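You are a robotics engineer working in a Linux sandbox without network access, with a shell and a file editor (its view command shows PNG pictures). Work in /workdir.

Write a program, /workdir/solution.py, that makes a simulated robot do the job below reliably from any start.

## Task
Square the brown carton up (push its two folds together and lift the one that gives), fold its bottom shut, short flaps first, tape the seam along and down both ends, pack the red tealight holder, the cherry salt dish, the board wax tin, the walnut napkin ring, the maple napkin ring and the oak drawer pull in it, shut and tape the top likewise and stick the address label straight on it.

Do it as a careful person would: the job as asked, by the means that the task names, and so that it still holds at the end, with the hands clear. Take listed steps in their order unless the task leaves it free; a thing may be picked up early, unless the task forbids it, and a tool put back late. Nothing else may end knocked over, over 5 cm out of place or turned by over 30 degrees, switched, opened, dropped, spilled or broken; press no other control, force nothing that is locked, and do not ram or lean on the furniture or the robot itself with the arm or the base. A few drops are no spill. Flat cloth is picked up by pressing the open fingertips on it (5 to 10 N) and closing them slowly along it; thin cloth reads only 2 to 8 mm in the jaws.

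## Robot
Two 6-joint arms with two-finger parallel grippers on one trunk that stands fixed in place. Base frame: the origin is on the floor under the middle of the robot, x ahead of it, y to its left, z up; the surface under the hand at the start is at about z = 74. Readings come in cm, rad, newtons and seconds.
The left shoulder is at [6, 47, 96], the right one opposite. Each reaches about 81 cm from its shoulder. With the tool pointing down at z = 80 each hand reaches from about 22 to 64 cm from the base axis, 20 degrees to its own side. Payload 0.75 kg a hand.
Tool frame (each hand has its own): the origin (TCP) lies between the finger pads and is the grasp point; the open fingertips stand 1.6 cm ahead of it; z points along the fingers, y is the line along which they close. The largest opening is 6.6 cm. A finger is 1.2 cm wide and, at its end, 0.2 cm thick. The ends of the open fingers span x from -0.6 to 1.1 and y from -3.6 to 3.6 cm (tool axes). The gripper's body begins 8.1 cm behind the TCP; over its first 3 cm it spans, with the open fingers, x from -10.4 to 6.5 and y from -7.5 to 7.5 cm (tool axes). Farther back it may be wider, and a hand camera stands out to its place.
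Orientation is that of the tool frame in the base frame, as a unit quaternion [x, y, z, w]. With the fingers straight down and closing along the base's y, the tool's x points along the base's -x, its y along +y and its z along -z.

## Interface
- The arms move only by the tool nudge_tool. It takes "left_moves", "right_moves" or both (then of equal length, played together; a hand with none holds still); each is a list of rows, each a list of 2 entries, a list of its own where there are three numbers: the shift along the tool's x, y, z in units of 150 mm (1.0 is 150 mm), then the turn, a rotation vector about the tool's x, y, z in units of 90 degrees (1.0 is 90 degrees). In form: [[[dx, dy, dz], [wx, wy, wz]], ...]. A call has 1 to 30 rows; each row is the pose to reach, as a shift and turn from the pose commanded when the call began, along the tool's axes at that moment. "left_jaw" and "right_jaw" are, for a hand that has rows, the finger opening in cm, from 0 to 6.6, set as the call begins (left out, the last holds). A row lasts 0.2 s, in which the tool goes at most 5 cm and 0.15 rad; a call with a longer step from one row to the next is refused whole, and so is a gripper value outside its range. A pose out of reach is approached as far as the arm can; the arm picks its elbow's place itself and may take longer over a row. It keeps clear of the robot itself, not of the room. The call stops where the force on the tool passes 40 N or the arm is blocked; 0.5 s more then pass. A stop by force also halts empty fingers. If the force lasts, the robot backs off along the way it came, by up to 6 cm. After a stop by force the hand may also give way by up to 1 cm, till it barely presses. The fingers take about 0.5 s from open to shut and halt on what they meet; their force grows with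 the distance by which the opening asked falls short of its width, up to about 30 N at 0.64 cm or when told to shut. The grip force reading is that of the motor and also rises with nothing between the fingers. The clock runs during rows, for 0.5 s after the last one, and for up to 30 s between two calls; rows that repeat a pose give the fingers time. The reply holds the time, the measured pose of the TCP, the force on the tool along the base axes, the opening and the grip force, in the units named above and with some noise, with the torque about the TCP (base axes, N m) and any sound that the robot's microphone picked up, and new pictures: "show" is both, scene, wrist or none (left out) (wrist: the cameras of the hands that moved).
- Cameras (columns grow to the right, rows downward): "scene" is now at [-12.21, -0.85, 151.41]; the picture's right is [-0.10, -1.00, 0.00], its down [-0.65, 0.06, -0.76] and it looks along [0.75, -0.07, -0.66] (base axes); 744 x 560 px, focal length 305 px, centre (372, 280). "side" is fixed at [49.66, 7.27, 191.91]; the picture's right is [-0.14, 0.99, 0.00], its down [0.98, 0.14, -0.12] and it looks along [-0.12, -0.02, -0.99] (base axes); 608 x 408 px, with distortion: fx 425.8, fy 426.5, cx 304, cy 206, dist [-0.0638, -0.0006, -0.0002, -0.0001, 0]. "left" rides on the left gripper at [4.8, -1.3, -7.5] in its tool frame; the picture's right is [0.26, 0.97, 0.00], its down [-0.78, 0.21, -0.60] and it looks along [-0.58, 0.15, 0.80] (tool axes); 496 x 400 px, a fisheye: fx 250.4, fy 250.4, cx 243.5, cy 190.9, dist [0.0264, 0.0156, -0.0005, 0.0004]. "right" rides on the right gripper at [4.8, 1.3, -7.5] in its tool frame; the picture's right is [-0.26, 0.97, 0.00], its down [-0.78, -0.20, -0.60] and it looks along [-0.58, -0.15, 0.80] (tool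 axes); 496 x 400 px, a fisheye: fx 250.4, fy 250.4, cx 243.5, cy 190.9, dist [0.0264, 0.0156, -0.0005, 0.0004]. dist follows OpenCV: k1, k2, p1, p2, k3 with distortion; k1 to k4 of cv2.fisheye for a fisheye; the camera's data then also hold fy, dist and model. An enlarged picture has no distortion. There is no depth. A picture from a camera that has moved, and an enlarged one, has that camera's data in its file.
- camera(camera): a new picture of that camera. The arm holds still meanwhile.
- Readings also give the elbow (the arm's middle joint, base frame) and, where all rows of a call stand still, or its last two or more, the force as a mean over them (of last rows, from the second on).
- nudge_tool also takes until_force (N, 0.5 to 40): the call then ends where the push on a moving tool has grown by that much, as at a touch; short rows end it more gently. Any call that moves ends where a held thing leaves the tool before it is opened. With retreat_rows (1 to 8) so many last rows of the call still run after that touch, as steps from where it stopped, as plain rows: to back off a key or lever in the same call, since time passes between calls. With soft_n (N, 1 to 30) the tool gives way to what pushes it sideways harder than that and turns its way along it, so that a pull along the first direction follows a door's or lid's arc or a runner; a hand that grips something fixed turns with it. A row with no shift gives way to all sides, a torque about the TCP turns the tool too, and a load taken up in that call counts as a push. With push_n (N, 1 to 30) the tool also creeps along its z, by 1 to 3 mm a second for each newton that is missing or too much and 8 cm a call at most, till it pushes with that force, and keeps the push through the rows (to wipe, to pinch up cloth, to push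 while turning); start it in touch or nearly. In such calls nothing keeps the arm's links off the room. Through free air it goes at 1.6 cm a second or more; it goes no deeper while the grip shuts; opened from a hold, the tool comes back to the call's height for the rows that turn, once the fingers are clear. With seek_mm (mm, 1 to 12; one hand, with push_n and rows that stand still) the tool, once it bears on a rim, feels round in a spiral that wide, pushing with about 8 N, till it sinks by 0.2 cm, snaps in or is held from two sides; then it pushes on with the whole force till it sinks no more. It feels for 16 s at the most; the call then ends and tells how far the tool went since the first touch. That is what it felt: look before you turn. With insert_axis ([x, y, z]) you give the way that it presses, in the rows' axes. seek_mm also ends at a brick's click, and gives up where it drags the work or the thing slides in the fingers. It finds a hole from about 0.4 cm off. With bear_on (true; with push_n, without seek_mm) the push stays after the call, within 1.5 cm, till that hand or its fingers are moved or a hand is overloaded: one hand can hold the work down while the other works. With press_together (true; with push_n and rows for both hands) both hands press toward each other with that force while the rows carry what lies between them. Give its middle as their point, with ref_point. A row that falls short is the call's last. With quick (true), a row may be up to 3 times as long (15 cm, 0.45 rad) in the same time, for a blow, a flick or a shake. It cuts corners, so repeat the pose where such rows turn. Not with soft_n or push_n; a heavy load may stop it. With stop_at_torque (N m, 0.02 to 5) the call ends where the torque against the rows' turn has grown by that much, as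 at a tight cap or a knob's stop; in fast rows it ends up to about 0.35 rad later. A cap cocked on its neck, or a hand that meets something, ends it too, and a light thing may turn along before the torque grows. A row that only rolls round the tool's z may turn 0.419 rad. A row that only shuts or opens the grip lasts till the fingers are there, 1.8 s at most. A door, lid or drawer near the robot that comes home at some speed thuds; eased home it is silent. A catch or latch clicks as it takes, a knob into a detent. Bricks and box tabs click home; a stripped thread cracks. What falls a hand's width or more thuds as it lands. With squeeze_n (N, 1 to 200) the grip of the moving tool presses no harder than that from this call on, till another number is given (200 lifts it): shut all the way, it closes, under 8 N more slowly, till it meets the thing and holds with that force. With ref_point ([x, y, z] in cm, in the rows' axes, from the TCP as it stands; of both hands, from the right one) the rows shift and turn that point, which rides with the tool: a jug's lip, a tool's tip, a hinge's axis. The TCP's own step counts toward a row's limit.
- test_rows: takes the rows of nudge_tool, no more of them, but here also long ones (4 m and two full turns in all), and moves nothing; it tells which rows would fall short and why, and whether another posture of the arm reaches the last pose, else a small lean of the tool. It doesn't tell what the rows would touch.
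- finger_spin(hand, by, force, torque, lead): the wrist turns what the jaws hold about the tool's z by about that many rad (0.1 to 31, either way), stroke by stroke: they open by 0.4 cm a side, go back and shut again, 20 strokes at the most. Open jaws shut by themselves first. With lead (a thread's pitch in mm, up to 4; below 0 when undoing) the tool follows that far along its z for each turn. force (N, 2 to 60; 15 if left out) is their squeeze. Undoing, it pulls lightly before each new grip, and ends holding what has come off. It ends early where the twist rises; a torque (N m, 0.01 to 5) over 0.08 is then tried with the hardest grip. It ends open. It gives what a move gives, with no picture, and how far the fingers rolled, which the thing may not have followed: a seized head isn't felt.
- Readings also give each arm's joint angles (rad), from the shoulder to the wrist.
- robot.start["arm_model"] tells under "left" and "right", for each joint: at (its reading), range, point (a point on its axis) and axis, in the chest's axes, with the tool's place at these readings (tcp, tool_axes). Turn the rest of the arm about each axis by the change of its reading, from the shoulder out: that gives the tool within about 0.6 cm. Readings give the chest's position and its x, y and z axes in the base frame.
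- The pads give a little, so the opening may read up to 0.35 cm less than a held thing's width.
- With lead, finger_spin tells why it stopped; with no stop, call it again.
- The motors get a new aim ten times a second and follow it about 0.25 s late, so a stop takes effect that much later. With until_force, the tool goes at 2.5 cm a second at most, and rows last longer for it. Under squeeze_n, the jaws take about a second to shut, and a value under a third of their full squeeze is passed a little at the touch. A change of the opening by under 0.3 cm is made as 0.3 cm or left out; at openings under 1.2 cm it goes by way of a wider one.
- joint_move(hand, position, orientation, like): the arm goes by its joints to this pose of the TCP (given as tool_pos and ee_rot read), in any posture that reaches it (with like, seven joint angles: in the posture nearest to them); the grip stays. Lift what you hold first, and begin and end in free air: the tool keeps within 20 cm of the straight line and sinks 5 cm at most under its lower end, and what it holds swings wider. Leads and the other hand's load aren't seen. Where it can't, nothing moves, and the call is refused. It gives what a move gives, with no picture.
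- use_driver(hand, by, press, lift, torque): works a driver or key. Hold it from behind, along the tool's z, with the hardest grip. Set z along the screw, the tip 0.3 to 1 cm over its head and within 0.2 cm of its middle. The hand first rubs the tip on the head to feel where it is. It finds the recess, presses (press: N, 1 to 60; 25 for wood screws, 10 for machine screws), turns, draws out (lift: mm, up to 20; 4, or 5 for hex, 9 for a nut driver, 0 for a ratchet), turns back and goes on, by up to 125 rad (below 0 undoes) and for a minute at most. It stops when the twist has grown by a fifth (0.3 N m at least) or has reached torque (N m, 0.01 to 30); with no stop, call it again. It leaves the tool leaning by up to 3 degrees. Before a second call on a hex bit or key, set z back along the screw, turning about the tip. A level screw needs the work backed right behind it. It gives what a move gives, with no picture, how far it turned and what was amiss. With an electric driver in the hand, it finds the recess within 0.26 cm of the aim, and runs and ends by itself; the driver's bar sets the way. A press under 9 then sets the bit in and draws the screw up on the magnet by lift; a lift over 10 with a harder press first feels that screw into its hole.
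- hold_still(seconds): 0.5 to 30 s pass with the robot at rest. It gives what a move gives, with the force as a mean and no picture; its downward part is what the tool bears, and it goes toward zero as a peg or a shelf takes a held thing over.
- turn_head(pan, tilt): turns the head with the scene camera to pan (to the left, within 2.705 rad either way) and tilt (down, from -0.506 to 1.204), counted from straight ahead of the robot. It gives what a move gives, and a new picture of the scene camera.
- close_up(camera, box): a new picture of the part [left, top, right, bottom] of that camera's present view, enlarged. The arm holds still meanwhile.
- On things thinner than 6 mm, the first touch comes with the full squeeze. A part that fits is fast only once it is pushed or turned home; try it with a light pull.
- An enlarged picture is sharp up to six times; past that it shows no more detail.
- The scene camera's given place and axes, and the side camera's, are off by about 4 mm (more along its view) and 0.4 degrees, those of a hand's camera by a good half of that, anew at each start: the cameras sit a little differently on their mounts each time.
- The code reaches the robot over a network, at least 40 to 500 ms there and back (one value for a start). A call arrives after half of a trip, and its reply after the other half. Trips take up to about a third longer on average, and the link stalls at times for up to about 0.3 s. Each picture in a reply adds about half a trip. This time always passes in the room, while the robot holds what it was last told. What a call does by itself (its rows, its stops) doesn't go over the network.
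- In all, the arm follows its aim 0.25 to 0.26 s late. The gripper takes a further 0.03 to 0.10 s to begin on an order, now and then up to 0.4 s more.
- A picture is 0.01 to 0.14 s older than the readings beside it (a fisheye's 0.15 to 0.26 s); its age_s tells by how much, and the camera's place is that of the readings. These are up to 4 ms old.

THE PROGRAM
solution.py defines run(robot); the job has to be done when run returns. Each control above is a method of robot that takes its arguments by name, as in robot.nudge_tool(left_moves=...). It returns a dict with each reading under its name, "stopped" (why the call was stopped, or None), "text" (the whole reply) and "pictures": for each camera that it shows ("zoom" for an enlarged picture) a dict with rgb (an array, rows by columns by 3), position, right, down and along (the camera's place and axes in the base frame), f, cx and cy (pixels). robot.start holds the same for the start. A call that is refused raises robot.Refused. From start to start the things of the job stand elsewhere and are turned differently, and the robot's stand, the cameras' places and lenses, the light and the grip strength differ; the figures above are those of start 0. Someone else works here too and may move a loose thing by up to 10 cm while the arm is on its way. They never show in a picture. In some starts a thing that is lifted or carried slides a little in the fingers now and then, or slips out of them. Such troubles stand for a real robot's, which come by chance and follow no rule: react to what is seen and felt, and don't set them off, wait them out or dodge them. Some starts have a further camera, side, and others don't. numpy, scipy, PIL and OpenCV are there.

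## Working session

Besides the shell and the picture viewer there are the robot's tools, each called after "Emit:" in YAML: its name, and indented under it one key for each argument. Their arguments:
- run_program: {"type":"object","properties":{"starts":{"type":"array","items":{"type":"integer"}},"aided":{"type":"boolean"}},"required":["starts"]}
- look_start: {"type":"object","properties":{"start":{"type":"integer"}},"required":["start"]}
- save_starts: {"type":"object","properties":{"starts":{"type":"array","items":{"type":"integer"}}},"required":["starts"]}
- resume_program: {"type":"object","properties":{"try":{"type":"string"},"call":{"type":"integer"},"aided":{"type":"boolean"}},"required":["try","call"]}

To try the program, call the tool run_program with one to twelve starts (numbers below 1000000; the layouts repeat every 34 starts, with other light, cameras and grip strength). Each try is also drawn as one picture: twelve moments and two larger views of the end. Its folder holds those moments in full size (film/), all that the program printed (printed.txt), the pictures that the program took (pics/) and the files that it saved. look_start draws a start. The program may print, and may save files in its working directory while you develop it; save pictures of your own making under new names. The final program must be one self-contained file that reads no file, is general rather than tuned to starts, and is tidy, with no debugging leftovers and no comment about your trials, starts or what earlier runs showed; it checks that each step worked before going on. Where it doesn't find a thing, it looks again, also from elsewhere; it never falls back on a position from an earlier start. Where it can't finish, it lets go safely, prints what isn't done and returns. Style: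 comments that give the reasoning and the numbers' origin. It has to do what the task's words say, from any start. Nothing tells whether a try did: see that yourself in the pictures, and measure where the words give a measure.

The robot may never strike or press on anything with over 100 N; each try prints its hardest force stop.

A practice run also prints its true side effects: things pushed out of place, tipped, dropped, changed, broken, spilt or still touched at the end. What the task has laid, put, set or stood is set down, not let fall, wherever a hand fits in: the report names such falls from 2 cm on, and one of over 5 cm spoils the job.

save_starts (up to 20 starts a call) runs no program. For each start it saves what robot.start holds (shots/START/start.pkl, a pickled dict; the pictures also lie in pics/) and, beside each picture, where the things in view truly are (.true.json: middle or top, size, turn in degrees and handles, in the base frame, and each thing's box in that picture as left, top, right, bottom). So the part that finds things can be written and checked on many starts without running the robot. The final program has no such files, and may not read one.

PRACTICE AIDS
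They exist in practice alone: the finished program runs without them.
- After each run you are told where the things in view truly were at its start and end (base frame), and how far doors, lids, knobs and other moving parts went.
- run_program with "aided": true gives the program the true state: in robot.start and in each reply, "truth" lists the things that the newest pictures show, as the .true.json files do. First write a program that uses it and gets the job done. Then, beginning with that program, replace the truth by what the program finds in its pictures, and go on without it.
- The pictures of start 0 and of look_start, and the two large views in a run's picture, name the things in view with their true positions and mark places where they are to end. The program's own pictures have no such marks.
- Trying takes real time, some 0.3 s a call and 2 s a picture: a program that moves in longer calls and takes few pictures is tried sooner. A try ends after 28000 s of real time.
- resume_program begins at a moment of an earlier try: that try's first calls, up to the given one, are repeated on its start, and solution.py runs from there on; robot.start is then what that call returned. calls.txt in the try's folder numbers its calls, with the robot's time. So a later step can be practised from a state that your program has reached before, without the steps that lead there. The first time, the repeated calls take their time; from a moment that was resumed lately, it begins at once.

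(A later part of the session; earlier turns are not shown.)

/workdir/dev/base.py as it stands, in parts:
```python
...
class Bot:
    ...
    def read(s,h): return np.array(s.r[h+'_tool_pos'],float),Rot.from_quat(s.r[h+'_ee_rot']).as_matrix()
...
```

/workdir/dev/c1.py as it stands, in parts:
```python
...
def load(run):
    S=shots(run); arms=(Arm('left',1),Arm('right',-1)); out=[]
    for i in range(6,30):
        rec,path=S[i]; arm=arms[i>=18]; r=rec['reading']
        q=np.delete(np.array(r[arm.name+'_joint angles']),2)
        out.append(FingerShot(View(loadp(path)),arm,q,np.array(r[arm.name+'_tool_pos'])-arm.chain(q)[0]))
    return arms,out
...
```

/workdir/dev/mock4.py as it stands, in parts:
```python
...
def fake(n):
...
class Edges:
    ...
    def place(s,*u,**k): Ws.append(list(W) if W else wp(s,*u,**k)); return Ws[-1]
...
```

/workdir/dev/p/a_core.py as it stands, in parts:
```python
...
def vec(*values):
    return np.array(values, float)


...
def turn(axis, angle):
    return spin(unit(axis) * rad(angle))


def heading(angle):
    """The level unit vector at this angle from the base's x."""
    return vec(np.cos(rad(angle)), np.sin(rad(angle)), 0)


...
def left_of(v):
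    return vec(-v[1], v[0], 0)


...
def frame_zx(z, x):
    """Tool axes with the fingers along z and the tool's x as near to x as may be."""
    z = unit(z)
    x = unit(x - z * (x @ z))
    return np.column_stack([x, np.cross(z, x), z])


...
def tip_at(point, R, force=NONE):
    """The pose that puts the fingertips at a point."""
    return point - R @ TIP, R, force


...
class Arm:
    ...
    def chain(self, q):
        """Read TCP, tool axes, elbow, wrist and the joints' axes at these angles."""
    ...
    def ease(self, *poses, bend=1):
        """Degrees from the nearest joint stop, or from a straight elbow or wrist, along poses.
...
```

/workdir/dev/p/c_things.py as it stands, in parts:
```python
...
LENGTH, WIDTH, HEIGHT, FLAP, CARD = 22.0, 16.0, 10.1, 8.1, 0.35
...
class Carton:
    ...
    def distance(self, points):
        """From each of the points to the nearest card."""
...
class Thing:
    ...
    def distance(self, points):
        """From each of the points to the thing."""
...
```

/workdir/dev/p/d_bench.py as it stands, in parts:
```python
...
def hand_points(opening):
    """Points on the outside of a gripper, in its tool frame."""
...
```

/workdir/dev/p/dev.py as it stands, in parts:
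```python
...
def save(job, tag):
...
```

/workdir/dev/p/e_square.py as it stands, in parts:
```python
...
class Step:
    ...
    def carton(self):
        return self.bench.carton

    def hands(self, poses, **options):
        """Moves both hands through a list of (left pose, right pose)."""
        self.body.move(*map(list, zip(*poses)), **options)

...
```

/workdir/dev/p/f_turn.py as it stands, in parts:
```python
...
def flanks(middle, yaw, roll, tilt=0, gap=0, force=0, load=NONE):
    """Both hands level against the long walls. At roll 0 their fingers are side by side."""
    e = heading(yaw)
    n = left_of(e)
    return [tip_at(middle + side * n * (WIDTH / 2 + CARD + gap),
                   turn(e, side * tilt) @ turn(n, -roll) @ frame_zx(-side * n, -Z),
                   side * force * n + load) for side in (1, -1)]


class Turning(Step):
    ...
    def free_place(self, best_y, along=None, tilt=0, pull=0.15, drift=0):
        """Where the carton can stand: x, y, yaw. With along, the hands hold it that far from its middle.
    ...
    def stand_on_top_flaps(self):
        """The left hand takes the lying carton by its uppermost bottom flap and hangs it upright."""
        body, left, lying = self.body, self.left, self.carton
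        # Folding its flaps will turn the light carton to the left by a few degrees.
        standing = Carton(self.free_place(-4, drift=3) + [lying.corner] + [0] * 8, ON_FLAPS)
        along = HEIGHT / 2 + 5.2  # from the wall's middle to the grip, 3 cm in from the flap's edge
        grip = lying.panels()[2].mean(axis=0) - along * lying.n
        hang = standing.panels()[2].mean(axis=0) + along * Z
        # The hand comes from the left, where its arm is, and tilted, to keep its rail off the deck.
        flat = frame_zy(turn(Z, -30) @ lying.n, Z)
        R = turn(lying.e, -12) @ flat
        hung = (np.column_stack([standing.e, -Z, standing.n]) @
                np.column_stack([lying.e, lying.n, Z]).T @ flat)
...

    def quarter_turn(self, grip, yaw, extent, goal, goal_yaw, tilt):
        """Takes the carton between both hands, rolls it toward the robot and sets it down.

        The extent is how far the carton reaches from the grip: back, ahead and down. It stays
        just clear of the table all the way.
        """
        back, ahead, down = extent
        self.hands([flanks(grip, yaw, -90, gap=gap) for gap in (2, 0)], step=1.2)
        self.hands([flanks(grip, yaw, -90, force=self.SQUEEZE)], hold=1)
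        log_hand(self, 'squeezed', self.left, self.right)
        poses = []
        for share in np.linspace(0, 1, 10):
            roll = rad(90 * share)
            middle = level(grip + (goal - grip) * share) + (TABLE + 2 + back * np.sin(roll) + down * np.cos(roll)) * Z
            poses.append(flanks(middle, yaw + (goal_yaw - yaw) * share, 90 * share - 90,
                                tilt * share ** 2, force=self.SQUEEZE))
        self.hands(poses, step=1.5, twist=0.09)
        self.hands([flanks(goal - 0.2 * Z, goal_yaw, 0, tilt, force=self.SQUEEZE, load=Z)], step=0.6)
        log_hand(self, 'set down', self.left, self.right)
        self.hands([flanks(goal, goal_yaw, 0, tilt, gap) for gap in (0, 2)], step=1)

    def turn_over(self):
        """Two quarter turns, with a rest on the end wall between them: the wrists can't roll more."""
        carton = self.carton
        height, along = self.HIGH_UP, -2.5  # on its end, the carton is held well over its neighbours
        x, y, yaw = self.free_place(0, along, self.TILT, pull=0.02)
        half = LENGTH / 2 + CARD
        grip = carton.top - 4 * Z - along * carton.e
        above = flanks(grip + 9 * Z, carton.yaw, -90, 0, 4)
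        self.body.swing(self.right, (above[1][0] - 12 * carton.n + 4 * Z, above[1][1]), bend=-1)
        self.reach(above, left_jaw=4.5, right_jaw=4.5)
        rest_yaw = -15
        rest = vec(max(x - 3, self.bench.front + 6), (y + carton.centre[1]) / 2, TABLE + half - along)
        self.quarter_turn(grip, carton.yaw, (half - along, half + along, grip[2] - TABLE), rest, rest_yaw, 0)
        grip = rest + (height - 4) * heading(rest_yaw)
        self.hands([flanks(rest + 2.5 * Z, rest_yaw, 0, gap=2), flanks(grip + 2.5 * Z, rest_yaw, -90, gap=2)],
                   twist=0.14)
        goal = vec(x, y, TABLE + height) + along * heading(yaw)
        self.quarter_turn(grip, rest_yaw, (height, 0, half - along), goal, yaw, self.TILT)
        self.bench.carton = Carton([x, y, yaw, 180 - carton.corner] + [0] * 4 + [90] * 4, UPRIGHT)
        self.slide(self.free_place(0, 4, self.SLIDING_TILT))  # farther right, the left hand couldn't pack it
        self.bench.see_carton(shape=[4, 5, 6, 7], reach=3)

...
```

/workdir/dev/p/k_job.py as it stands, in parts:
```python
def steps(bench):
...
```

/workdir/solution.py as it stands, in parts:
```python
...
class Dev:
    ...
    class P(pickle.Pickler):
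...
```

```bash
cd /workdir/dev/p; cat i_pack.py j_label.py; cat ../mock4.py
```

```text
# ---------------------------------------------------------------------------------------------
# Packing
# ---------------------------------------------------------------------------------------------

class Packing(Step):
    # For each ware: its place along and across the carton, and how far the fingers point toward
    # the far end there. The short flaps have to swing down between the wares and the end walls,
    # so a ware stands either within 5.5 cm of the middle or against a wall; the tin is low enough.
    SLOTS = [(-1, 2.9, 12), (1.5, -2.9, 16), (-7, 2.9, -20),
             (8.56, 2.9, 27), (8.56, -2.9, 27), (-8.7, -2.9, -27)]
    GRIP = 1.9  # height over a ware's foot at which the pads take it
    ROLL = 18   # the hand leans away from the nearer long wall, or its rail would meet that

    def __init__(self, bench):
        super().__init__(bench)
        self.waiting = list(bench.goods)

    @staticmethod
    def gripping(point, e, along, lean, roll=0):
        """Fingers that close across e. At an end wall, the hand's block is on the other side."""
        R = turn(e, roll) @ turn(left_of(e), -lean) @ frame_zx(-Z, e if along > 3 else -e)
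        return point - 0.7 * R[:, 2], R

    def grasp(self, ware, slot):
        """The hand's pose at a ware: with room for it on its way down and up, and little to turn.

        If it has to lean otherwise than at the slot, the ware will be set down tilted by that much.
        """
        bench, (along, _, lean) = self.bench, slot
        without = [bench.board, ware] + [thing for thing in bench.goods if thing not in self.waiting]
        options = []
        for yaw, more in itertools.product(np.arange(0, 360, ware.period or 10), (0, -9, 9, 18)):
            if abs(lean) + more > 32:  # the block would come too near the table
                continue
            yaw += ware.place[2]
            pose = self.gripping(ware.at(self.GRIP * Z), heading(yaw), along, lean + more * np.sign(lean))
            way = [pose] + [self.left.within_reach(raised(pose, by)) for by in (4, 8, 13, 18)]
            hand = swept(way, 6.6)
            room = min(bench.room(hand, without), self.carton.distance(hand).min(), 1.2)
            merit = 2 * room + min(self.left.ease(*way), 10) / 2 - 0.06 * abs(more)
            options.append((merit - 0.003 * abs(wrap(yaw - self.carton.yaw)), pose))
        return max(options, key=lambda option: option[0])[1]

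    def pick(self, ware, slot):
        """The pose in which the hand has got hold of the ware, or None."""
        body, left = self.body, self.left
        self.fly(left, raised(self.grasp(ware, slot), 15), left_jaw=6.6)
        seen = ware.place
        self.bench.spot_ware(ware)
        pose = self.grasp(ware, slot)
        if np.abs(ware.place - seen)[:2].max() > 1:
            return None
        self.fly(left, raised(pose, 15))
        body.go(left, [raised(pose, 8), raised(pose, 3.7)], step=2.5)
        # A last look, by the hand's camera: someone may have moved the ware just now.
        edges = Edges(self.bench.hand_view(left, ware.points(), 3))
        fit = ware.traced(edges, ware.place, ((8, 0.4), (3, 0.2), (1, 0.1)))[1]
        log(f'  last look {ware.name} {fit:.2f}')
        if fit > 0.3:
            body.go(left, pose, step=1)
            body.jaws(left, 0, rows=6, squeeze_n=20)
            log_hand(self, ware.name, left)
            if self.holds(ware):
                return pose
            body.jaws(left, 6.6)
        body.go(left, raised(pose, 15), step=2)
        return None

    def holds(self, ware):
        """The pads give, so the opening reads up to 0.35 cm less than the ware's width."""
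        return abs(self.body.opening(self.left) + 0.2 - np.ptp(ware.solid[:, 0])) < 0.5

    def put(self, slot):
        body, left, carton = self.body, self.left, self.carton
        along, across, lean = slot
        width, middle = body.opening(left), level(carton.centre) + TABLE * Z
        # The ware comes down on its lower rim, onto the short flaps or the long ones between them.
        height = CARD * (2 if abs(along) > 1 else 1.5) + self.GRIP + 0.45 * width * np.sin(rad(self.ROLL)) + 0.1
        pose = self.gripping(middle + along * carton.e + across * carton.n + height * Z, carton.e,
                             along, lean, self.ROLL * np.sign(across))
        short = pose[0] - np.sign(along) * (abs(along) > 8) * carton.e, pose[1]  # 1 cm off the end wall
        above = self.gripping(middle + 0.6 * along * carton.e + 0.5 * across * carton.n + 22 * Z,
                              carton.e, along, lean / 2, -8)
        self.fly(left, above)
        body.go(left, [raised(short, 9), raised(short, 2)], step=2)
        body.go(left, [raised(short, 0.5), raised(pose, 0.3), pose], step=0.7)
        log_hand(self, 'in', left)
        body.jaws(left, min(6.6, width + 0.8))
        return [raised(pose, 2), raised(short, 4), raised(short, 9), above]

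    def pack(self, ware, slot):
        body, left = self.body, self.left
        pose = next(filter(None, (self.pick(ware, slot) for _ in range(6))), None)
        if pose is None:
            raise Trouble(f"the {ware.name} couldn't be picked up")
        try:
            body.go(left, raised(pose, 18.5), step=3)
            way_out = self.put(slot)
        except Halted:
            self.put_back(ware, pose)
            raise
        self.waiting.remove(ware)
        body.go(left, way_out, step=2)
        log_goods(self)

    def put_back(self, ware, pose):
        """After a stop the ware goes back to where it stood, unless it has slipped out."""
        body, left = self.body, self.left
        p, R = left.aim[:2]
        if self.holds(ware):
            with suppress(Halted):
                body.go(left, (vec(*p[:2], pose[0][2] + 18.5), R), step=1.5)
                self.fly(left, raised(pose, 18.5))
                body.go(left, [raised(pose, 3), raised(pose, 0.3)], step=1.5)
            body.jaws(left, 6.6)
        elif np.all(np.abs(self.carton.axes[:2] @ (p - self.carton.centre)) < (LENGTH / 2, WIDTH / 2)):
            self.waiting.remove(ware)  # it fell into the carton
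        else:
            ware.place = vec(*p[:2], 0)

    def run(self):
        for ware, slot in zip(self.bench.goods, self.SLOTS):
            if ware in self.waiting:
                self.pack(ware, slot)
        self.bench.retire(self.left)
        self.bench.see_carton(shape=[4, 5, 6, 7], arm=self.left)


# ---------------------------------------------------------------------------------------------
# The label
# ---------------------------------------------------------------------------------------------

class Labelling(Step):
    NIP = vec(-3.6, 0, 7.5)  # 1.4 cm in from the end that overhangs the feeder's peel bar
    ASIDE = 4.1  # from the seam to the middle of a long flap, where the instruction card shows it

    def __init__(self, bench):
        super().__init__(bench)
        self.slant = None  # of the fingers to the label's length

    @staticmethod
    def nipping(way, slant, tilt):
        """One finger over the other, for a label that points along a way and is tilted down."""
        ahead = turn(Z, slant) @ way
        return turn(left_of(way), tilt) @ frame_zx(ahead, -left_of(ahead))

    def peeling(self, slant, tilt):
        """Poses down to the label's free end (four), and back and up from it."""
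        label = self.bench.label
        way, spot = heading(label.place[2]), label.at(self.NIP)
        return [tip_at(spot - back * way + up * Z, self.nipping(way, slant, tilt)) for back, up in (
            (4, 14), (4, 7), (3.5, 0.5), (0, 0), (1, 0.5), (3, 1.5), (5.5, 4), (6.5, 9), (4, 17))]

    def take(self):
        body, right, label = self.body, self.right, self.bench.label
        self.bench.spot(label)
        # The slant keeps the wrist off the wall beside the feeder, and within reach at the carton.
        options = []
        for slant, tilt, bend in itertools.product(range(-15, -51, -5), range(20, 41, 5), (1, -1)):
            way = self.peeling(slant, tilt)
            room = self.bench.room(swept(way, 2.6), without=[label])
            merit = min(right.ease(*way, bend=bend), 10) + 3 * min(room, 2) + 0.05 * (slant - 2 * abs(tilt - 30))
            options.append((merit, slant, tilt, bend))
        _, self.slant, tilt, bend = max(options)
        log('  label at', label.place.round(1), np.round(max(options), 1))
        way = self.peeling(self.slant, tilt)
        body.swing(right, way[0], bend)
        body.go(right, way[1:3], step=2, right_jaw=2.6)
        log_shot(self, 'label near', None, label.points(), 3)
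        body.go(right, way[3], step=1)
        body.jaws(right, 0, rows=6, squeeze_n=200)
        log_label(self, 'nipped')
        body.go(right, way[4:], step=0.7)
        log_label(self, 'peeled')

    def stick(self):
        """Lays the label on the right long flap, free end first, and presses it on bit by bit."""
        body, left, right, carton = self.body, self.left, self.right, self.carton
        way, middle = -carton.e, carton.top - self.ASIDE * carton.n + 0.1 * Z
        R, pressing = self.nipping(way, self.slant, 35), frame_zx(leaning((carton.n, 38)), -carton.n)

        def press(along):
            spot = middle + along * way
            body.go(left, [tip_at(spot + 2 * Z, pressing), tip_at(spot + Z, pressing),
                           tip_at(spot, pressing, 8 * Z)], step=1)

        def release():
            body.go(left, (left.aim[0] + 2 * Z, pressing), step=1)

        beside = tip_at(middle - 1.5 * way + 19 * Z - 18 * carton.n, R)
        body.swing(right, beside)
        body.go(right, tip_at(middle - 1.5 * way + 11 * Z, R), step=3, twist=0.1)
        log_shot(self, 'label above', None, body.tip(right) + 4 * way, 7)
        log_label(self, 'above')
        body.go(right, [tip_at(middle + along * way + up * Z, R) for along, up in (
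            (-1.5, 7), (-1.8, 5.5), (-2.6, 3.5), (-3.3, 1.8), (-3.5, 1.2))], step=1)
        log_label(self, 'laid')
        self.fly(left, tip_at(middle + 3 * way + 7 * Z + 2 * carton.n, pressing), left_jaw=0)
        press(3.5)
        release()
        press(1)
        body.jaws(right, 0.8, rows=5)
        body.go(right, [tip_at(middle - 6 * way + 1.5 * Z, R), tip_at(middle - 7 * way + 6 * Z, R)], step=0.7)
        body.shift(right, 6 * Z - 8 * carton.n)
        self.bench.retire(right)
        for along in (-1.5, -4):
            release()
            press(along)
        release()
        body.shift(left, 12 * Z + 12 * carton.n)
        self.bench.retire(left)
        log_label(self, 'stuck')

    def inspect(self):
        """By how much the label on the carton is turned from the seam, or None if none is there."""
        edges = self.bench.see_carton(arm=self.left)
        carton, label = self.carton, make_label()
        label.marks, label.spots = rectangle(-5, 5, -3.5, 3.5, 0), label.spots * vec(1, 1, 0)
        label.period, label.foot = 180, carton.top[2] - TABLE
        place, merit = label.find(edges, carton.top - self.ASIDE * carton.n, (5, 5))
        log('  label', place.round(1), f'{merit:.2f} off {wrap(place[2] - carton.yaw, 180):.1f}'); log_view(self, 'label stuck', edges.view)
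        return wrap(place[2] - carton.yaw, 180) if merit > 0.4 else None

    def run(self):
        if self.slant is None or self.inspect() is None:  # an earlier attempt may have left it there
            self.take()
            self.stick()
        askew = self.inspect()
        if askew is None:
            raise Trouble("the label isn't on the carton")
        if abs(askew) > 5:
            print(f'The label is {abs(askew):.0f} degrees askew.')
"""kinematic dry run of the whole job: python3 mock4.py [layouts] ; W=x,y,yaw env forces the work place"""
from u2 import *
import traceback,re; from lay2 import allthings
FILES=sorted(f for f in os.listdir('/workdir/dev/p') if f[1]=='_' and f.endswith('.py'))
g=lib(*FILES); globals().update(g)
for k in set(re.findall(r'\b(log\w*)\(',''.join(open('/workdir/dev/p/'+f).read() for f in FILES)))-{'log1p'}: g[k]=lambda *a,**k:''
class Dev: shots=[]; seen={'red tape gun':{'centre':0}}
g['Dev']=Dev
SKIP=('hands','reach','rise','fly','run','roll','go','move','plan','shift','jaws','<listcomp>','<genexpr>','press','release','arc','posture','swing')
def where(st): return [f.name for f in st if f.filename=='<string>' and f.name not in SKIP][-1:]
class MB(Body):
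    def __init__(s):
        s.left,s.right=s.arms=Arm('left',1),Arm('right',-1); s.heard=[]; s.held=5; s.rec=[]; s.tag=''; s.w={'left':6.6,'right':6.6}; s.calls=0
        for a in s.arms: a.q=a.posture(*park(a),like=np.zeros(6),bend=1); a.aim=park(a)+(NONE,); a.sent=a.chain(a.q)[:2]
    def call(s,c,**k): s.calls+=1; return dict(stopped=None,text='')
    def joints(s,a): return a.q,NONE
    def angles(s,a): return a.q
    def opening(s,a): return max(s.w[a.name],{"tape1":2.17*(a.name=='right'),"tape2":2.17*(a.name=='right'),"home":2.17,"pack":s.held,"stand":.3}.get(s.tag,0))
    def move(s,*a,**k):
        for h in s.w: s.w[h]=k.get(h+'_jaw',s.w[h])
        return Body.move(s,*a,**k)
    def swing(s,arm,*a,**k):
        q0=arm.q; Body.swing(s,arm,*a,**k); tag=s.tag+'.sw_'+''.join(where(traceback.extract_stack())); p0,p1=arm.true_pose(q0)[0],arm.aim[0]; dev=0; low=0
        for t in np.linspace(0,1,15):
            q=q0+(arm.q-q0)*t; P=arm.true_pose(q); u=unit(p1-p0+1e-6); d=P[0]-p0; dev=max(dev,np.linalg.norm(d-u*np.clip(d@u,0,np.linalg.norm(p1-p0)))); low=max(low,min(p0[2],p1[2])-P[0][2])
            qq=q.copy(); qq[4]=max(abs(q[4]),.3)*np.sign(q[4]+1e-9)
            s.rec.append((tag,{a:((P+(NONE,),qq) if a is arm else (a.aim,a.q))+(s.w[a.name],0) for a in s.arms},[arm],s.bench.carton,s.gone[:]))
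        s.swings=getattr(s,'swings',[])+[(tag,round(dev),round(low))]
    def plan(s,ways,*a):
        rows=Body.plan(s,ways,*a); tag=s.tag+'.'+''.join(where(traceback.extract_stack()))
        for r in rows: s.rec.append((tag,{a:(r[a][1:3] if a in r else (a.aim,a.q))+(s.w[a.name],a.torques(r[a][2])[0][1]*(r[a][3][1]<0) if a in r and a.load else 0) for a in s.arms},list(r),s.bench.carton,s.gone[:]))
        return rows
def fake(n):
    T=allthings(n); B=Bench(MB()); B.body.bench=B; B.body.gone=[]; B.front=28 if n in (1,5,8,9) or n>11 else 23.5; B.back=72
    pl=lambda k,off=vec(0,0,0),d=0:np.r_[(vec(*T[k]['centre'])+about_z(rad(T[k]['yaw']))@off)[:2],T[k]['yaw']+d]
    for w in B.goods: w.place=pl(w.name) if w.name in T else vec(99,99,0)
    B.board.place=pl('order board') if 'order board' in T else np.r_[np.mean([w.place[:2] for w in B.goods if w.place[0]<99],axis=0),T['red tealight holder']['yaw']+90]
    B.label.place=pl('address label',d=90); B.gun.place=pl('red tape gun',vec(3.5,.9,0)) if 'red tape gun' in T else vec(B.label.place[0]-6,B.label.place[1]+20,0)
    if os.path.exists(f'/workdir/dev/fronts/{n}'):
        d=eval(open(f'/workdir/dev/fronts/{n}').read()); B.front,B.back=d['front'],d['back']
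        for t in [B.gun,B.board,B.label]+B.goods: t.place=vec(*d[t.name])
    B.carton=Carton(list(pl('brown carton',8*X))+FLAT); B.spot=B.spot_ware=B.hand_view=lambda *a,**k:None; B.see_carton=lambda *a,**k:Edges(None)
    return B
Squaring.feel_table=lambda s:(s.reach(s.fold_poses(s.carton,(.6,1.8),10),left_jaw=0,right_jaw=0),s.hands([s.fold_poses(s.carton,(.6,1.8),.3)]),1)
Squaring.squeeze=lambda s,h:(s.hands([s.fold_poses(s.carton,(0,0),.3)]),1)
_pick=Packing.pick
def pick(s,ware,*a): s.body.held=np.ptp(ware.solid[:,0]); s.body.gone.append(ware); return _pick(s,ware,*a)
Packing.pick=pick
class Edges:
    view=None
    def __init__(s,v): pass
g['Edges']=Edges; Thing.traced=lambda s,*a:(s.place,1); Taping.measure_gun=lambda s:None; Taping.redness=lambda s,v,p:np.ones(3); Folding.short_flaps_down=lambda s:True; Labelling.inspect=lambda s:0
def panel_gap(c,P):
    q=c.panels(); a,b=q[:,1]-q[:,0],q[:,3]-q[:,0]; d=P[:,None]-q[:,0]
    s=np.clip((d*a).sum(-1)/(a*a).sum(-1),0,1); t=np.clip((d*b).sum(-1)/(b*b).sum(-1),0,1)
    return np.linalg.norm(d-s[...,None]*a-t[...,None]*b,axis=-1).min()-0.17
def report(B,lim=dict(room=0.7,hands=1.4,lim=3,q5=8,deck=1.0,table=1.0,wall=2,tau=-0.5,box=1.5)):
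    out={}
    for tag,row,moved,c,gone in B.body.rec:
        P={}
        for a,((p,R,F),q,w,tau) in row.items():
            el,wr=a.chain(q)[2:4]; P[a]=np.r_[p+hand_points(w)@R.T,[el+(wr-el)*t-3*Z for t in np.linspace(0,1,8)]]
            o=out.setdefault(tag,{k:99 for k in lim})
            if a in moved:
                skip=gone+([B.gun] if tag[:4] in('tape','home') and a.name=='right' and 'flaps' not in tag else [])+([B.label] if tag=='label.take' else [])
                new=dict(room=min([t.distance(P[a]).min() for t in [B.gun,B.label]+B.goods if t not in skip]+[(B.back+.5*(P[a][:,2]-74)-P[a][:,0]+99*(P[a][:,1]>25)+99*(P[a][:,1]<-30)).min()]),
                    deck=np.maximum(P[a][:,0]-18,P[a][:,2]-83).min(),table=P[a][16:,2].min()-74,lim=deg(np.minimum(q-a.LOW,a.HIGH-q)).min(),q5=deg(abs(q[4])),wall=P[a][:,1].min()-B.label.place[1]+16,tau=11-tau,
                    box=panel_gap(c,P[a]) if ('retire' in tag or 'sw_' in tag or (tag[:4]=='pack' and (p[2]>90 or 'pick' in tag))) and tag[:5] not in('squar','stand') else 99)
                for k in new: o[k]=min(o[k],new[k])
        a,b=P.values(); o['hands']=min(o['hands'],np.linalg.norm(a[:,None]-b,axis=2).min())
    return '; '.join(t[:14]+' '+' '.join(f'{k}={v:.1f}' for k,v in o.items() if v<lim[k]) for t,o in out.items() if any(v<lim[k] for k,v in o.items()))
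def dry(n,W=None,only=None):
    B=fake(n); e=''; Ws=[]
    wp=Turning.free_place
    def place(s,*u,**k): Ws.append(list(W) if W else wp(s,*u,**k)); return Ws[-1]
    Turning.free_place=place; G=[]; g['log']=lambda *a:G.append(a[2].tolist()) if a[0] in('  gun','  label at') else 0
    for tag,f in steps(B):
        B.body.tag=tag
        try: f()
        except Trouble as t:
            e+=f' !{tag}.{"".join(where(traceback.extract_tb(t.__traceback__)))}: {t}'
            for a in B.body.arms: a.q=a.posture(*park(a),like=np.zeros(6),bend=1); a.aim=park(a)+(NONE,); a.sent=a.chain(a.q)[:2]; a.load=[]
            if tag in('square','stand','over'): break
    Turning.free_place=wp
    return f'{n} {np.array(Ws).ravel().round().astype(int).tolist()} gun{G[:1]} lab{G[-1][1:]} {report(B)}{e}'.replace('. ',' ')
if __name__=='__main__':
    from multiprocessing import Pool
    with Pool(2) as p:
        for r in p.imap(dry,[int(a) for a in sys.argv[1:]] or range(34)): print(r)
```

```bash
cd /workdir; cat /tmp/t22.py; nproc; time OMP_NUM_THREADS=1 python3 dev/mock4.py 3 4 12 22 | cut -c1-400
```

```text
import sys; sys.path.insert(0,'/workdir/dev')
from mock4 import *
B=fake(0); L,R=B.body.arms
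def Q(a,pose,bend):
    lo,hi=a.LOW,a.HIGH; a.LOW,a.HIGH=lo*0-4,hi*0+4
    q=[q for q in a.postures(*a.within_reach(pose)[:2]) if q[4]*bend>0]; a.LOW,a.HIGH=lo,hi
    return deg(q[0]).round().astype(int) if q else None
for place in [(36,0,-30),(36,-2,-33),(36,-4,-30),(36,-4,-36),(39.5,0,-30),(39.5,-2,-36)]:
    c=Carton(list(place)+[90]*9,ON_FLAPS); grip=c.top-4*Z+2.5*c.e
    for nm,P in (('above',flanks(grip+9*Z,c.yaw,-90,0,4)),('gap2',flanks(grip,c.yaw,-90,0,2)),('r-60',flanks(grip,c.yaw,-60,0,0))):
        print(place,nm,Q(L,P[0],1),Q(R,P[1],-1))
2
3 [36, -4, -36, 38, 1, -22] gun[[6, 0, -8]] lab[0, -8] square room=0.4 !over.quarter_turn: the left hand can't reach [46  4 88.]
4 [36, -4, -36, 38, 1, -22] gun[[0, 0, 0]] lab[0, 0] tape1.lay_gun_ wall=-1.2 !over.quarter_turn: the left hand can't reach [46  4 88.]
12 [36, -4, -36, 38, 1, -22] gun[[0, 2, -16]] lab[2, -16]  !over.quarter_turn: the left hand can't reach [46  4 88.]
22 [40, -5, -38, 40, 1, -24] gun[[-2, 0, 0]] lab[0, 0] over.turn_over lim=0.5 !over.quarter_turn: the left hand can't reach [50  4 96.]
real	0m5.806s
user	0m10.184s
sys	0m0.090s
```

```bash
cd /workdir/dev/p; python3 - <<'EOF'
s=open('f_turn.py').read()
s=s.replace('''    """Both hands level against the long walls. At roll 0 their fingers are side by side."""
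    e = heading(yaw)
    n = left_of(e)
    return [tip_at(middle + side * n * (WIDTH / 2 + CARD + gap),
                   turn(e, side * tilt) @ turn(n, -roll) @ frame_zx(-side * n, -Z),
                   side * force * n + load) for side in (1, -1)]
''','''    """Both hands against the long walls, tilted (alike, or each its own way) about their two tips.

    At roll 0 the tips are side by side, and the tilt raises the wrist.
    """
    e = heading(yaw)
    n = left_of(e)
    return [tip_at(middle + side * n * (WIDTH / 2 + CARD + gap),
                   turn(n, -roll) @ turn(e, side * angle) @ frame_zx(-side * n, -Z),
                   side * force * n + load) for side, angle in zip((1, -1), np.broadcast_to(tilt, 2))]
''')
s=s.replace("self.free_place(-4, drift=3)","self.free_place(-2, drift=3)")
s=s.replace('''    def quarter_turn(self, grip, yaw, extent, goal, goal_yaw, tilt):''','''    def quarter_turn(self, grip, yaw, tilt, extent, goal, goal_yaw, goal_tilt):''')
s=s.replace('''        self.hands([flanks(grip, yaw, -90, gap=gap) for gap in (2, 0)], step=1.2)
        self.hands([flanks(grip, yaw, -90, force=self.SQUEEZE)], hold=1)''','''        self.hands([flanks(grip, yaw, -90, tilt, gap) for gap in (2, 0)], step=1.2)
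        self.hands([flanks(grip, yaw, -90, tilt, force=self.SQUEEZE)], hold=1)''')
s=s.replace('''                                tilt * share ** 2, force=self.SQUEEZE))''','''                                tilt * (1 - share) + goal_tilt * share ** 2, force=self.SQUEEZE))''')
s=s.replace('''goal_yaw, 0, tilt, force=self.SQUEEZE, load=Z)], step=0.6)''','''goal_yaw, 0, goal_tilt, force=self.SQUEEZE, load=Z)], step=0.6)''')
s=s.replace('''flanks(goal, goal_yaw, 0, tilt, gap) for gap in (0, 2)]''','''flanks(goal, goal_yaw, 0, goal_tilt, gap) for gap in (0, 2)]''')
s=s.replace('''        above = flanks(grip + 9 * Z, carton.yaw, -90, 0, 4)
''','''        for tilt in (vec(angle, 0) for angle in (0, -4, -8, -12)):  # brings the left wrist nearer
            above = flanks(grip + 9 * Z, carton.yaw, -90, tilt, 4)
            if self.left.ease(above[0], flanks(grip, carton.yaw, -90, tilt, 2)[0]) > 5:
                break
''')
s=s.replace("self.quarter_turn(grip, carton.yaw, (half - along,","self.quarter_turn(grip, carton.yaw, tilt, (half - along,")
s=s.replace("self.quarter_turn(grip, rest_yaw, (height, 0,","self.quarter_turn(grip, rest_yaw, 0, (height, 0,")
open('f_turn.py','w').write(s)
EOF
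cd /workdir; time OMP_NUM_THREADS=1 python3 dev/mock4.py | cut -c1-300
```

```text
0 [36, -2, -34, 38, 1, -22, 36, 0, -30] gun[[0, 0, 0]] lab[-15.0, 30.0, 1.0] 
1 [36, -2, -34, 38, 1, -22, 36, 0, -30] gun[[0, 0, 0]] lab[-15.0, 30.0, 1.0] 
2 [36, -2, -34, 38, 1, -22, 36, 0, -30] gun[[0, 0, 0]] lab[-15.0, 40.0, 1.0] 
3 [36, -2, -34, 38, 1, -22, 36, 0, -30] gun[[6, 0, -8]] lab[-15.0, 30.0, 1.0] over.quarter_t room=0.4
4 [36, -2, -34, 38, 1, -22, 36, 0, -30] gun[[0, 0, 0]] lab[-15.0, 30.0, 1.0] tape1.lay_gun_ wall=-0.8; tape2.lay_gun_ wall=0.2
5 [36, -2, -34, 38, 1, -22, 36, 0, -30] gun[[0, 0, 0]] lab[-15.0, 30.0, 1.0] 
6 [36, -2, -34, 38, 1, -22, 36, 0, -30] gun[[0, 0, 0]] lab[-15.0, 30.0, 1.0] 
7 [36, -2, -34, 38, 1, -22, 36, 0, -30] gun[[0, 0, 0]] lab[-15.0, 30.0, 1.0] 
8 [36, -2, -34, 38, 1, -22, 36, 0, -30] gun[[0, 0, 0]] lab[-15.0, 30.0, 1.0] 
9 [36, -2, -34, 38, 1, -22, 36, 0, -30] gun[[0, 0, 0]] lab[-20.0, 30.0, 1.0] 
10 [36, -2, -34, 38, 1, -22, 36, 0, -30] gun[[0, 0, 0]] lab[-15.0, 30.0, 1.0] 
11 [36, -2, -34, 38, 1, -22, 36, 0, -30] gun[[0, 0, 0]] lab[-25.0, 30.0, 1.0] 
12 [36, -2, -34, 38, 1, -22, 36, 0, -30] gun[[0, 2, -16]] lab[-20.0, 30.0, 1.0] pack.pick box=1.4
13 [36, -2, -34, 38, 1, -22, 36, 0, -30] gun[[3, 4, 0]] lab[-20.0, 30.0, 1.0] 
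14 [36, -2, -34, 38, 1, -22, 36, 0, -30] gun[[2, 0, 0]] lab[-15.0, 30.0, 1.0] tape1.lay_gun_ wall=0.1; over.quarter_t room=0.4; tape2.lay_gun_ wall=1.0
15 [36, -2, -34, 40, -3, -26, 36, 0, -30] gun[[0, 0, -24]] lab[-15.0, 30.0, 1.0] pack.pick box=1.0
16 [36, -2, -34, 38, 1, -22, 36, 0, -30] gun[[6, 2, 0]] lab[-15.0, 35.0, 1.0] over.quarter_t room=0.4
17 [36, -2, -34, 38, 2, -22, 36, 0, -30] gun[[0, 0, 0]] lab[-15.0, 30.0, 1.0] tape1.lay_gun_ wall=1.5
18 [36, -2, -34, 38, 0, -22, 36, 0, -30] gun[[2, 0, -8]] lab[-15.0, 30.0, 1.0] 
19 [36, -2, -34, 38, 1, -22, 36, 0, -30] gun[[4, 2, -8]] lab[-15.0, 30.0, -1.0] 
20 [36, -2, -34, 38, 0, -22, 36, 0, -30] gun[[1, 0, -16]] lab[-15.0, 30.0, 1.0] 
21 [36, -2, -34, 36, 0, -16, 36, 0, -30] gun[[1, 0, -16]] lab[-25.0, 35.0, 1.0] pack.pick box=1.2
22 [40, -2, -36, 40, 1, -24, 40, 0, -32] gun[[-2, 0, 0]] lab[-25.0, 30.0, 1.0] 
23 [36, -2, -34, 38, 1, -22, 36, 0, -30] gun[[0, 0, -16]] lab[-15.0, 30.0, 1.0] 
24 [36, -2, -34, 38, 1, -22, 36, 0, -30] gun[[7, 0, 0]] lab[-35.0, 30.0, 1.0] over.quarter_t room=0.4; over.slide room=0.6; label.take deck=0.7
25 [36, -2, -34, 38, 1, -22, 36, 0, -30] gun[[2, 4, 0]] lab[-15.0, 30.0, -1.0] 
26 [36, -2, -34, 38, 1, -22, 36, 0, -30] gun[[0, 0, 0]] lab[-15.0, 25.0, -1.0] 
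27 [36, -2, -34, 38, 1, -22, 36, 0, -30] gun[[0, 0, 0]] lab[-15.0, 30.0, 1.0] tape1.lay_gun_ wall=-0.8; tape2.lay_gun_ wall=0.2
28 [36, -2, -34, 38, 1, -22, 36, 0, -30] gun[[-1, 0, -24]] lab[-25.0, 30.0, 1.0] pack.pick box=1.4
29 [36, -2, -34, 36, -1, -16, 36, 0, -30] gun[[1, 0, -8]] lab[-15.0, 30.0, 1.0] over.quarter_t room=-0.7; pack.pick room=-1.8 box=-0.2; pack.pack room=-0.5 box=1.2
30 [36, -2, -34, 38, 1, -22, 36, 0, -30] gun[[-3, 0, 0]] lab[-15.0, 30.0, 1.0] 
31 [36, -2, -34, 38, 1, -22, 36, 0, -30] gun[[4, 0, -8]] lab[-15.0, 30.0, 1.0] pack.pick box=1.5
32 [36, -2, -34, 38, 1, -22, 36, 0, -30] gun[[4, 0, 0]] lab[-15.0, 30.0, 1.0] tape1.lay_gun_ wall=1.7; over.quarter_t room=0.4
33 [36, -2, -34, 38, 1, -22, 36, 0, -30] gun[[0, 0, 0]] lab[-15.0, 30.0, 1.0] 
real	1m46.325s
user	3m28.747s
sys	0m2.173s
```

```bash
cd /workdir; cat > /tmp/t23.py <<'EOF'
import sys; sys.path.insert(0,'/workdir/dev')
from mock4 import *
def go(n):
    B=fake(n)
    for tag,f in steps(B):
        B.body.tag=tag; f()
        if tag=='over': break
    return B
for n in (27,4):
    B=go(n); print(n,'label',B.label.place,'gun',B.gun.place)
    for tag,row,moved,c,gone in B.body.rec:
        if 'lay_gun' in tag or 'take_gun' in tag:
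            a=B.body.right; (p,R,F),q,w,tau=row[a]; el,wr=a.chain(q)[2:4]; P=np.r_[p+hand_points(w)@R.T,[el+(wr-el)*t-3*Z for t in np.linspace(0,1,8)]]
            i=P[:,1].argmin()
            if P[i,1]-B.label.place[1]+16<2.5: print(tag,p.round(1),P[i].round(1),i,len(P))
for n in (3,24,29):
    B=go(n); print(n,'gun',B.gun.place,'board',B.board.place, B.back)
    best={}
    for tag,row,moved,c,gone in B.body.rec:
        if 'quarter' in tag:
            for a in moved:
                (p,R,F),q,w,tau=row[a]; P=p+hand_points(w)@R.T
                for t in [B.gun,B.label]+B.goods:
                    d=t.distance(P)
                    if d.min()<best.get(t.name,(1,))[0]: best[t.name]=(d.min().round(1),a.name,p.round(1),hand_points(w)[d.argmin()],P[d.argmin()].round(1))
    print(best)
EOF
python3 /tmp/t23.py
```

```text
27 label [ 49.65 -41.1  360.12] gun [ 46.63 -26.15  -0.25]
tape1.lay_gun_down [ 16.8 -12.2 118.6] [  6.3 -55.3 122.4] 95 103
tape1.lay_gun_down [ 18.5 -13.1 118.1] [  5.5 -56.5 122.1] 95 103
tape1.lay_gun_down [ 20.1 -14.  117.6] [  4.3 -57.4 121.7] 95 103
tape1.lay_gun_down [ 21.8 -14.9 117.2] [  2.9 -57.9 121.4] 95 103
tape1.lay_gun_down [ 23.5 -15.9 116.7] [  1.5 -57.8 121.2] 95 103
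tape1.lay_gun_down [ 25.2 -16.8 116.2] [  0.  -57.3 121.2] 95 103
tape1.lay_gun_down [ 26.8 -17.7 115.7] [ -1.2 -56.4 121.2] 95 103
tape1.lay_gun_down [ 28.5 -18.6 115.2] [ -2.  -55.1 121.4] 95 103
4 label [ 49.48 -41.1  360.25] gun [ 46.43 -26.15  -0.25]
tape1.lay_gun_down [ 16.8 -12.2 118.6] [  6.4 -55.3 122.4] 95 103
tape1.lay_gun_down [ 18.4 -13.1 118.1] [  5.5 -56.5 122.1] 95 103
tape1.lay_gun_down [ 20.1 -14.  117.6] [  4.4 -57.4 121.7] 95 103
tape1.lay_gun_down [ 21.8 -14.9 117.2] [  3.  -57.9 121.4] 95 103
tape1.lay_gun_down [ 23.4 -15.9 116.7] [  1.5 -57.9 121.2] 95 103
tape1.lay_gun_down [ 25.1 -16.8 116.2] [  0.  -57.4 121.2] 95 103
tape1.lay_gun_down [ 26.8 -17.7 115.7] [ -1.2 -56.4 121.2] 95 103
tape1.lay_gun_down [ 28.4 -18.6 115.2] [ -2.  -55.2 121.4] 95 103
3 gun [ 45.7  -28.62  -2.88] board [ 41.55  36.5  174.62] 65.0
{}
24 gun [ 45.9  -21.88 353.12] board [ 38.57  44.48 137.62] 65.0
{}
29 gun [ 47.93 -41.57 340.62] board [51.38 21.05  4.  ] 54.0
{}
```

```bash
cd /workdir; cat dev/fronts/29; echo; ls shots | tr '\n' ' '; ls shots/29 shots/29/pics 2>/dev/null; ls runs/079_start29; dev/LL 079_start29 'TROUBLE|RETRY|free place|label' 200
```

```text
{'front': 23.0, 'back': 54.0, 'tape gun': [46.93, -41.57, 348.62], 'board of goods': [51.38, 21.05, 4.0], 'address label': [54.52, -59.23, 352.12], 'red tealight holder': [46.4, 29.42, 4.5], 'cherry salt dish': [56.43, 12.7, 0.0], 'board wax tin': [55.18, 30.07, 0.0], 'walnut napkin ring': [47.63, 12.07, 0.0], 'maple napkin ring': [55.85, 21.4, 0.0], 'oak drawer pull': [47.08, 20.75, 0.0]}
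0 1 10 11 12 13 14 15 16 17 18 19 2 20 21 22 23 24 25 26 27 28 29 3 30 31 32 33 4 5 6 7 8 9 shots/29:
pics
start.pkl

shots/29/pics:
000_left.json
000_left.png
000_left.true.json
000_right.json
000_right.png
000_right.true.json
000_scene.json
000_scene.png
000_scene.true.json
000_side.json
000_side.png
000_side.true.json
calls.txt
ck_home.pkl
ck_over.pkl
ck_pack.pkl
ck_seen.pkl
ck_spread.pkl
ck_square.pkl
ck_stand.pkl
ck_tape1.pkl
ck_tape2.pkl
film
film.png
log.txt
moves.pkl
pics
pics.pkl
places.txt
printed.txt
solution.py
views.pklls: cannot access 'runs/079_start29_*': No such file or directory
```

```bash
cd /workdir; cat dev/LL; grep -E 'TROUBLE|RETRY|free place|label' runs/079_start29/log.txt | cut -c1-220; python3 - <<'EOF'
import json
for t in json.load(open('/workdir/shots/29/pics/000_scene.true.json')):
    if isinstance(t,dict) and ('card' in t['name'] or 'label' in t['name'] or 'printer' in t['name']): print(t)
EOF
python3 -c "
from PIL import Image
a=Image.open('/workdir/shots/29/pics/000_scene.png'); a.resize((1116,840)).save('/tmp/m.png')"
```

```text
#!/bin/bash
# logs of all starts of run(s) $1 ; $2 = grep pattern
cd /workdir; for d in $(ls -d runs/$1_* | sort -V); do echo "#### $d"; grep -E "${2:-.}" $d/log.txt | cut -c1-${3:-200}; done
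  spot address label 3.0 [ 54.5 -59.2 352.1] 0.85
free place 35.5 0.0 -30 room 2.0
RETRY [181] tape is missing on the far end and the seam ['seal', 'run', 'inspect']
free place 36.5 -1.0 -15 room 1.6
free place 35.5 1.0 -30 room 0.6
RETRY [507] tape is missing on the far end and the seam ['seal', 'run', 'inspect']
  spot address label 3.0 [ 54.5 -59.3 352.4] 0.87
  label at [ 54.5 -59.3 352.4] [ 15.2 -15.   30.   -1. ]
  [587] nipped: label 50.8,-38.7,-2.2 yaw 26 tilt 0 lag 0.2,-0.2,0.7 w 0.05 C 33.5,1.1,5.2 y-33 t90 w90
  [589] peeled: label 46.2,-41.0,11.9 yaw 26 tilt 39 lag -0.1,-0.1,0.1 w 0.02 C 33.5,1.1,5.2 y-33 t90 w90
RETRY [589] joint_move was refused: it found no way there; nothing moved ['run', 'stick', 'swing', 'swing_to', 'swing_to']
RETRY [590] joint_move was refused: it found no way there; nothing moved ['regain', 'draw_back', 'anchor', 'retire', 'swing']
RETRY [591] joint_move was refused: it found no way there; nothing moved ['regain', 'draw_back', 'anchor', 'retire', 'swing']
TROUBLE [591] joint_move was refused: it found no way there; nothing moved ['regain', 'draw_back', 'anchor', 'retire']
```

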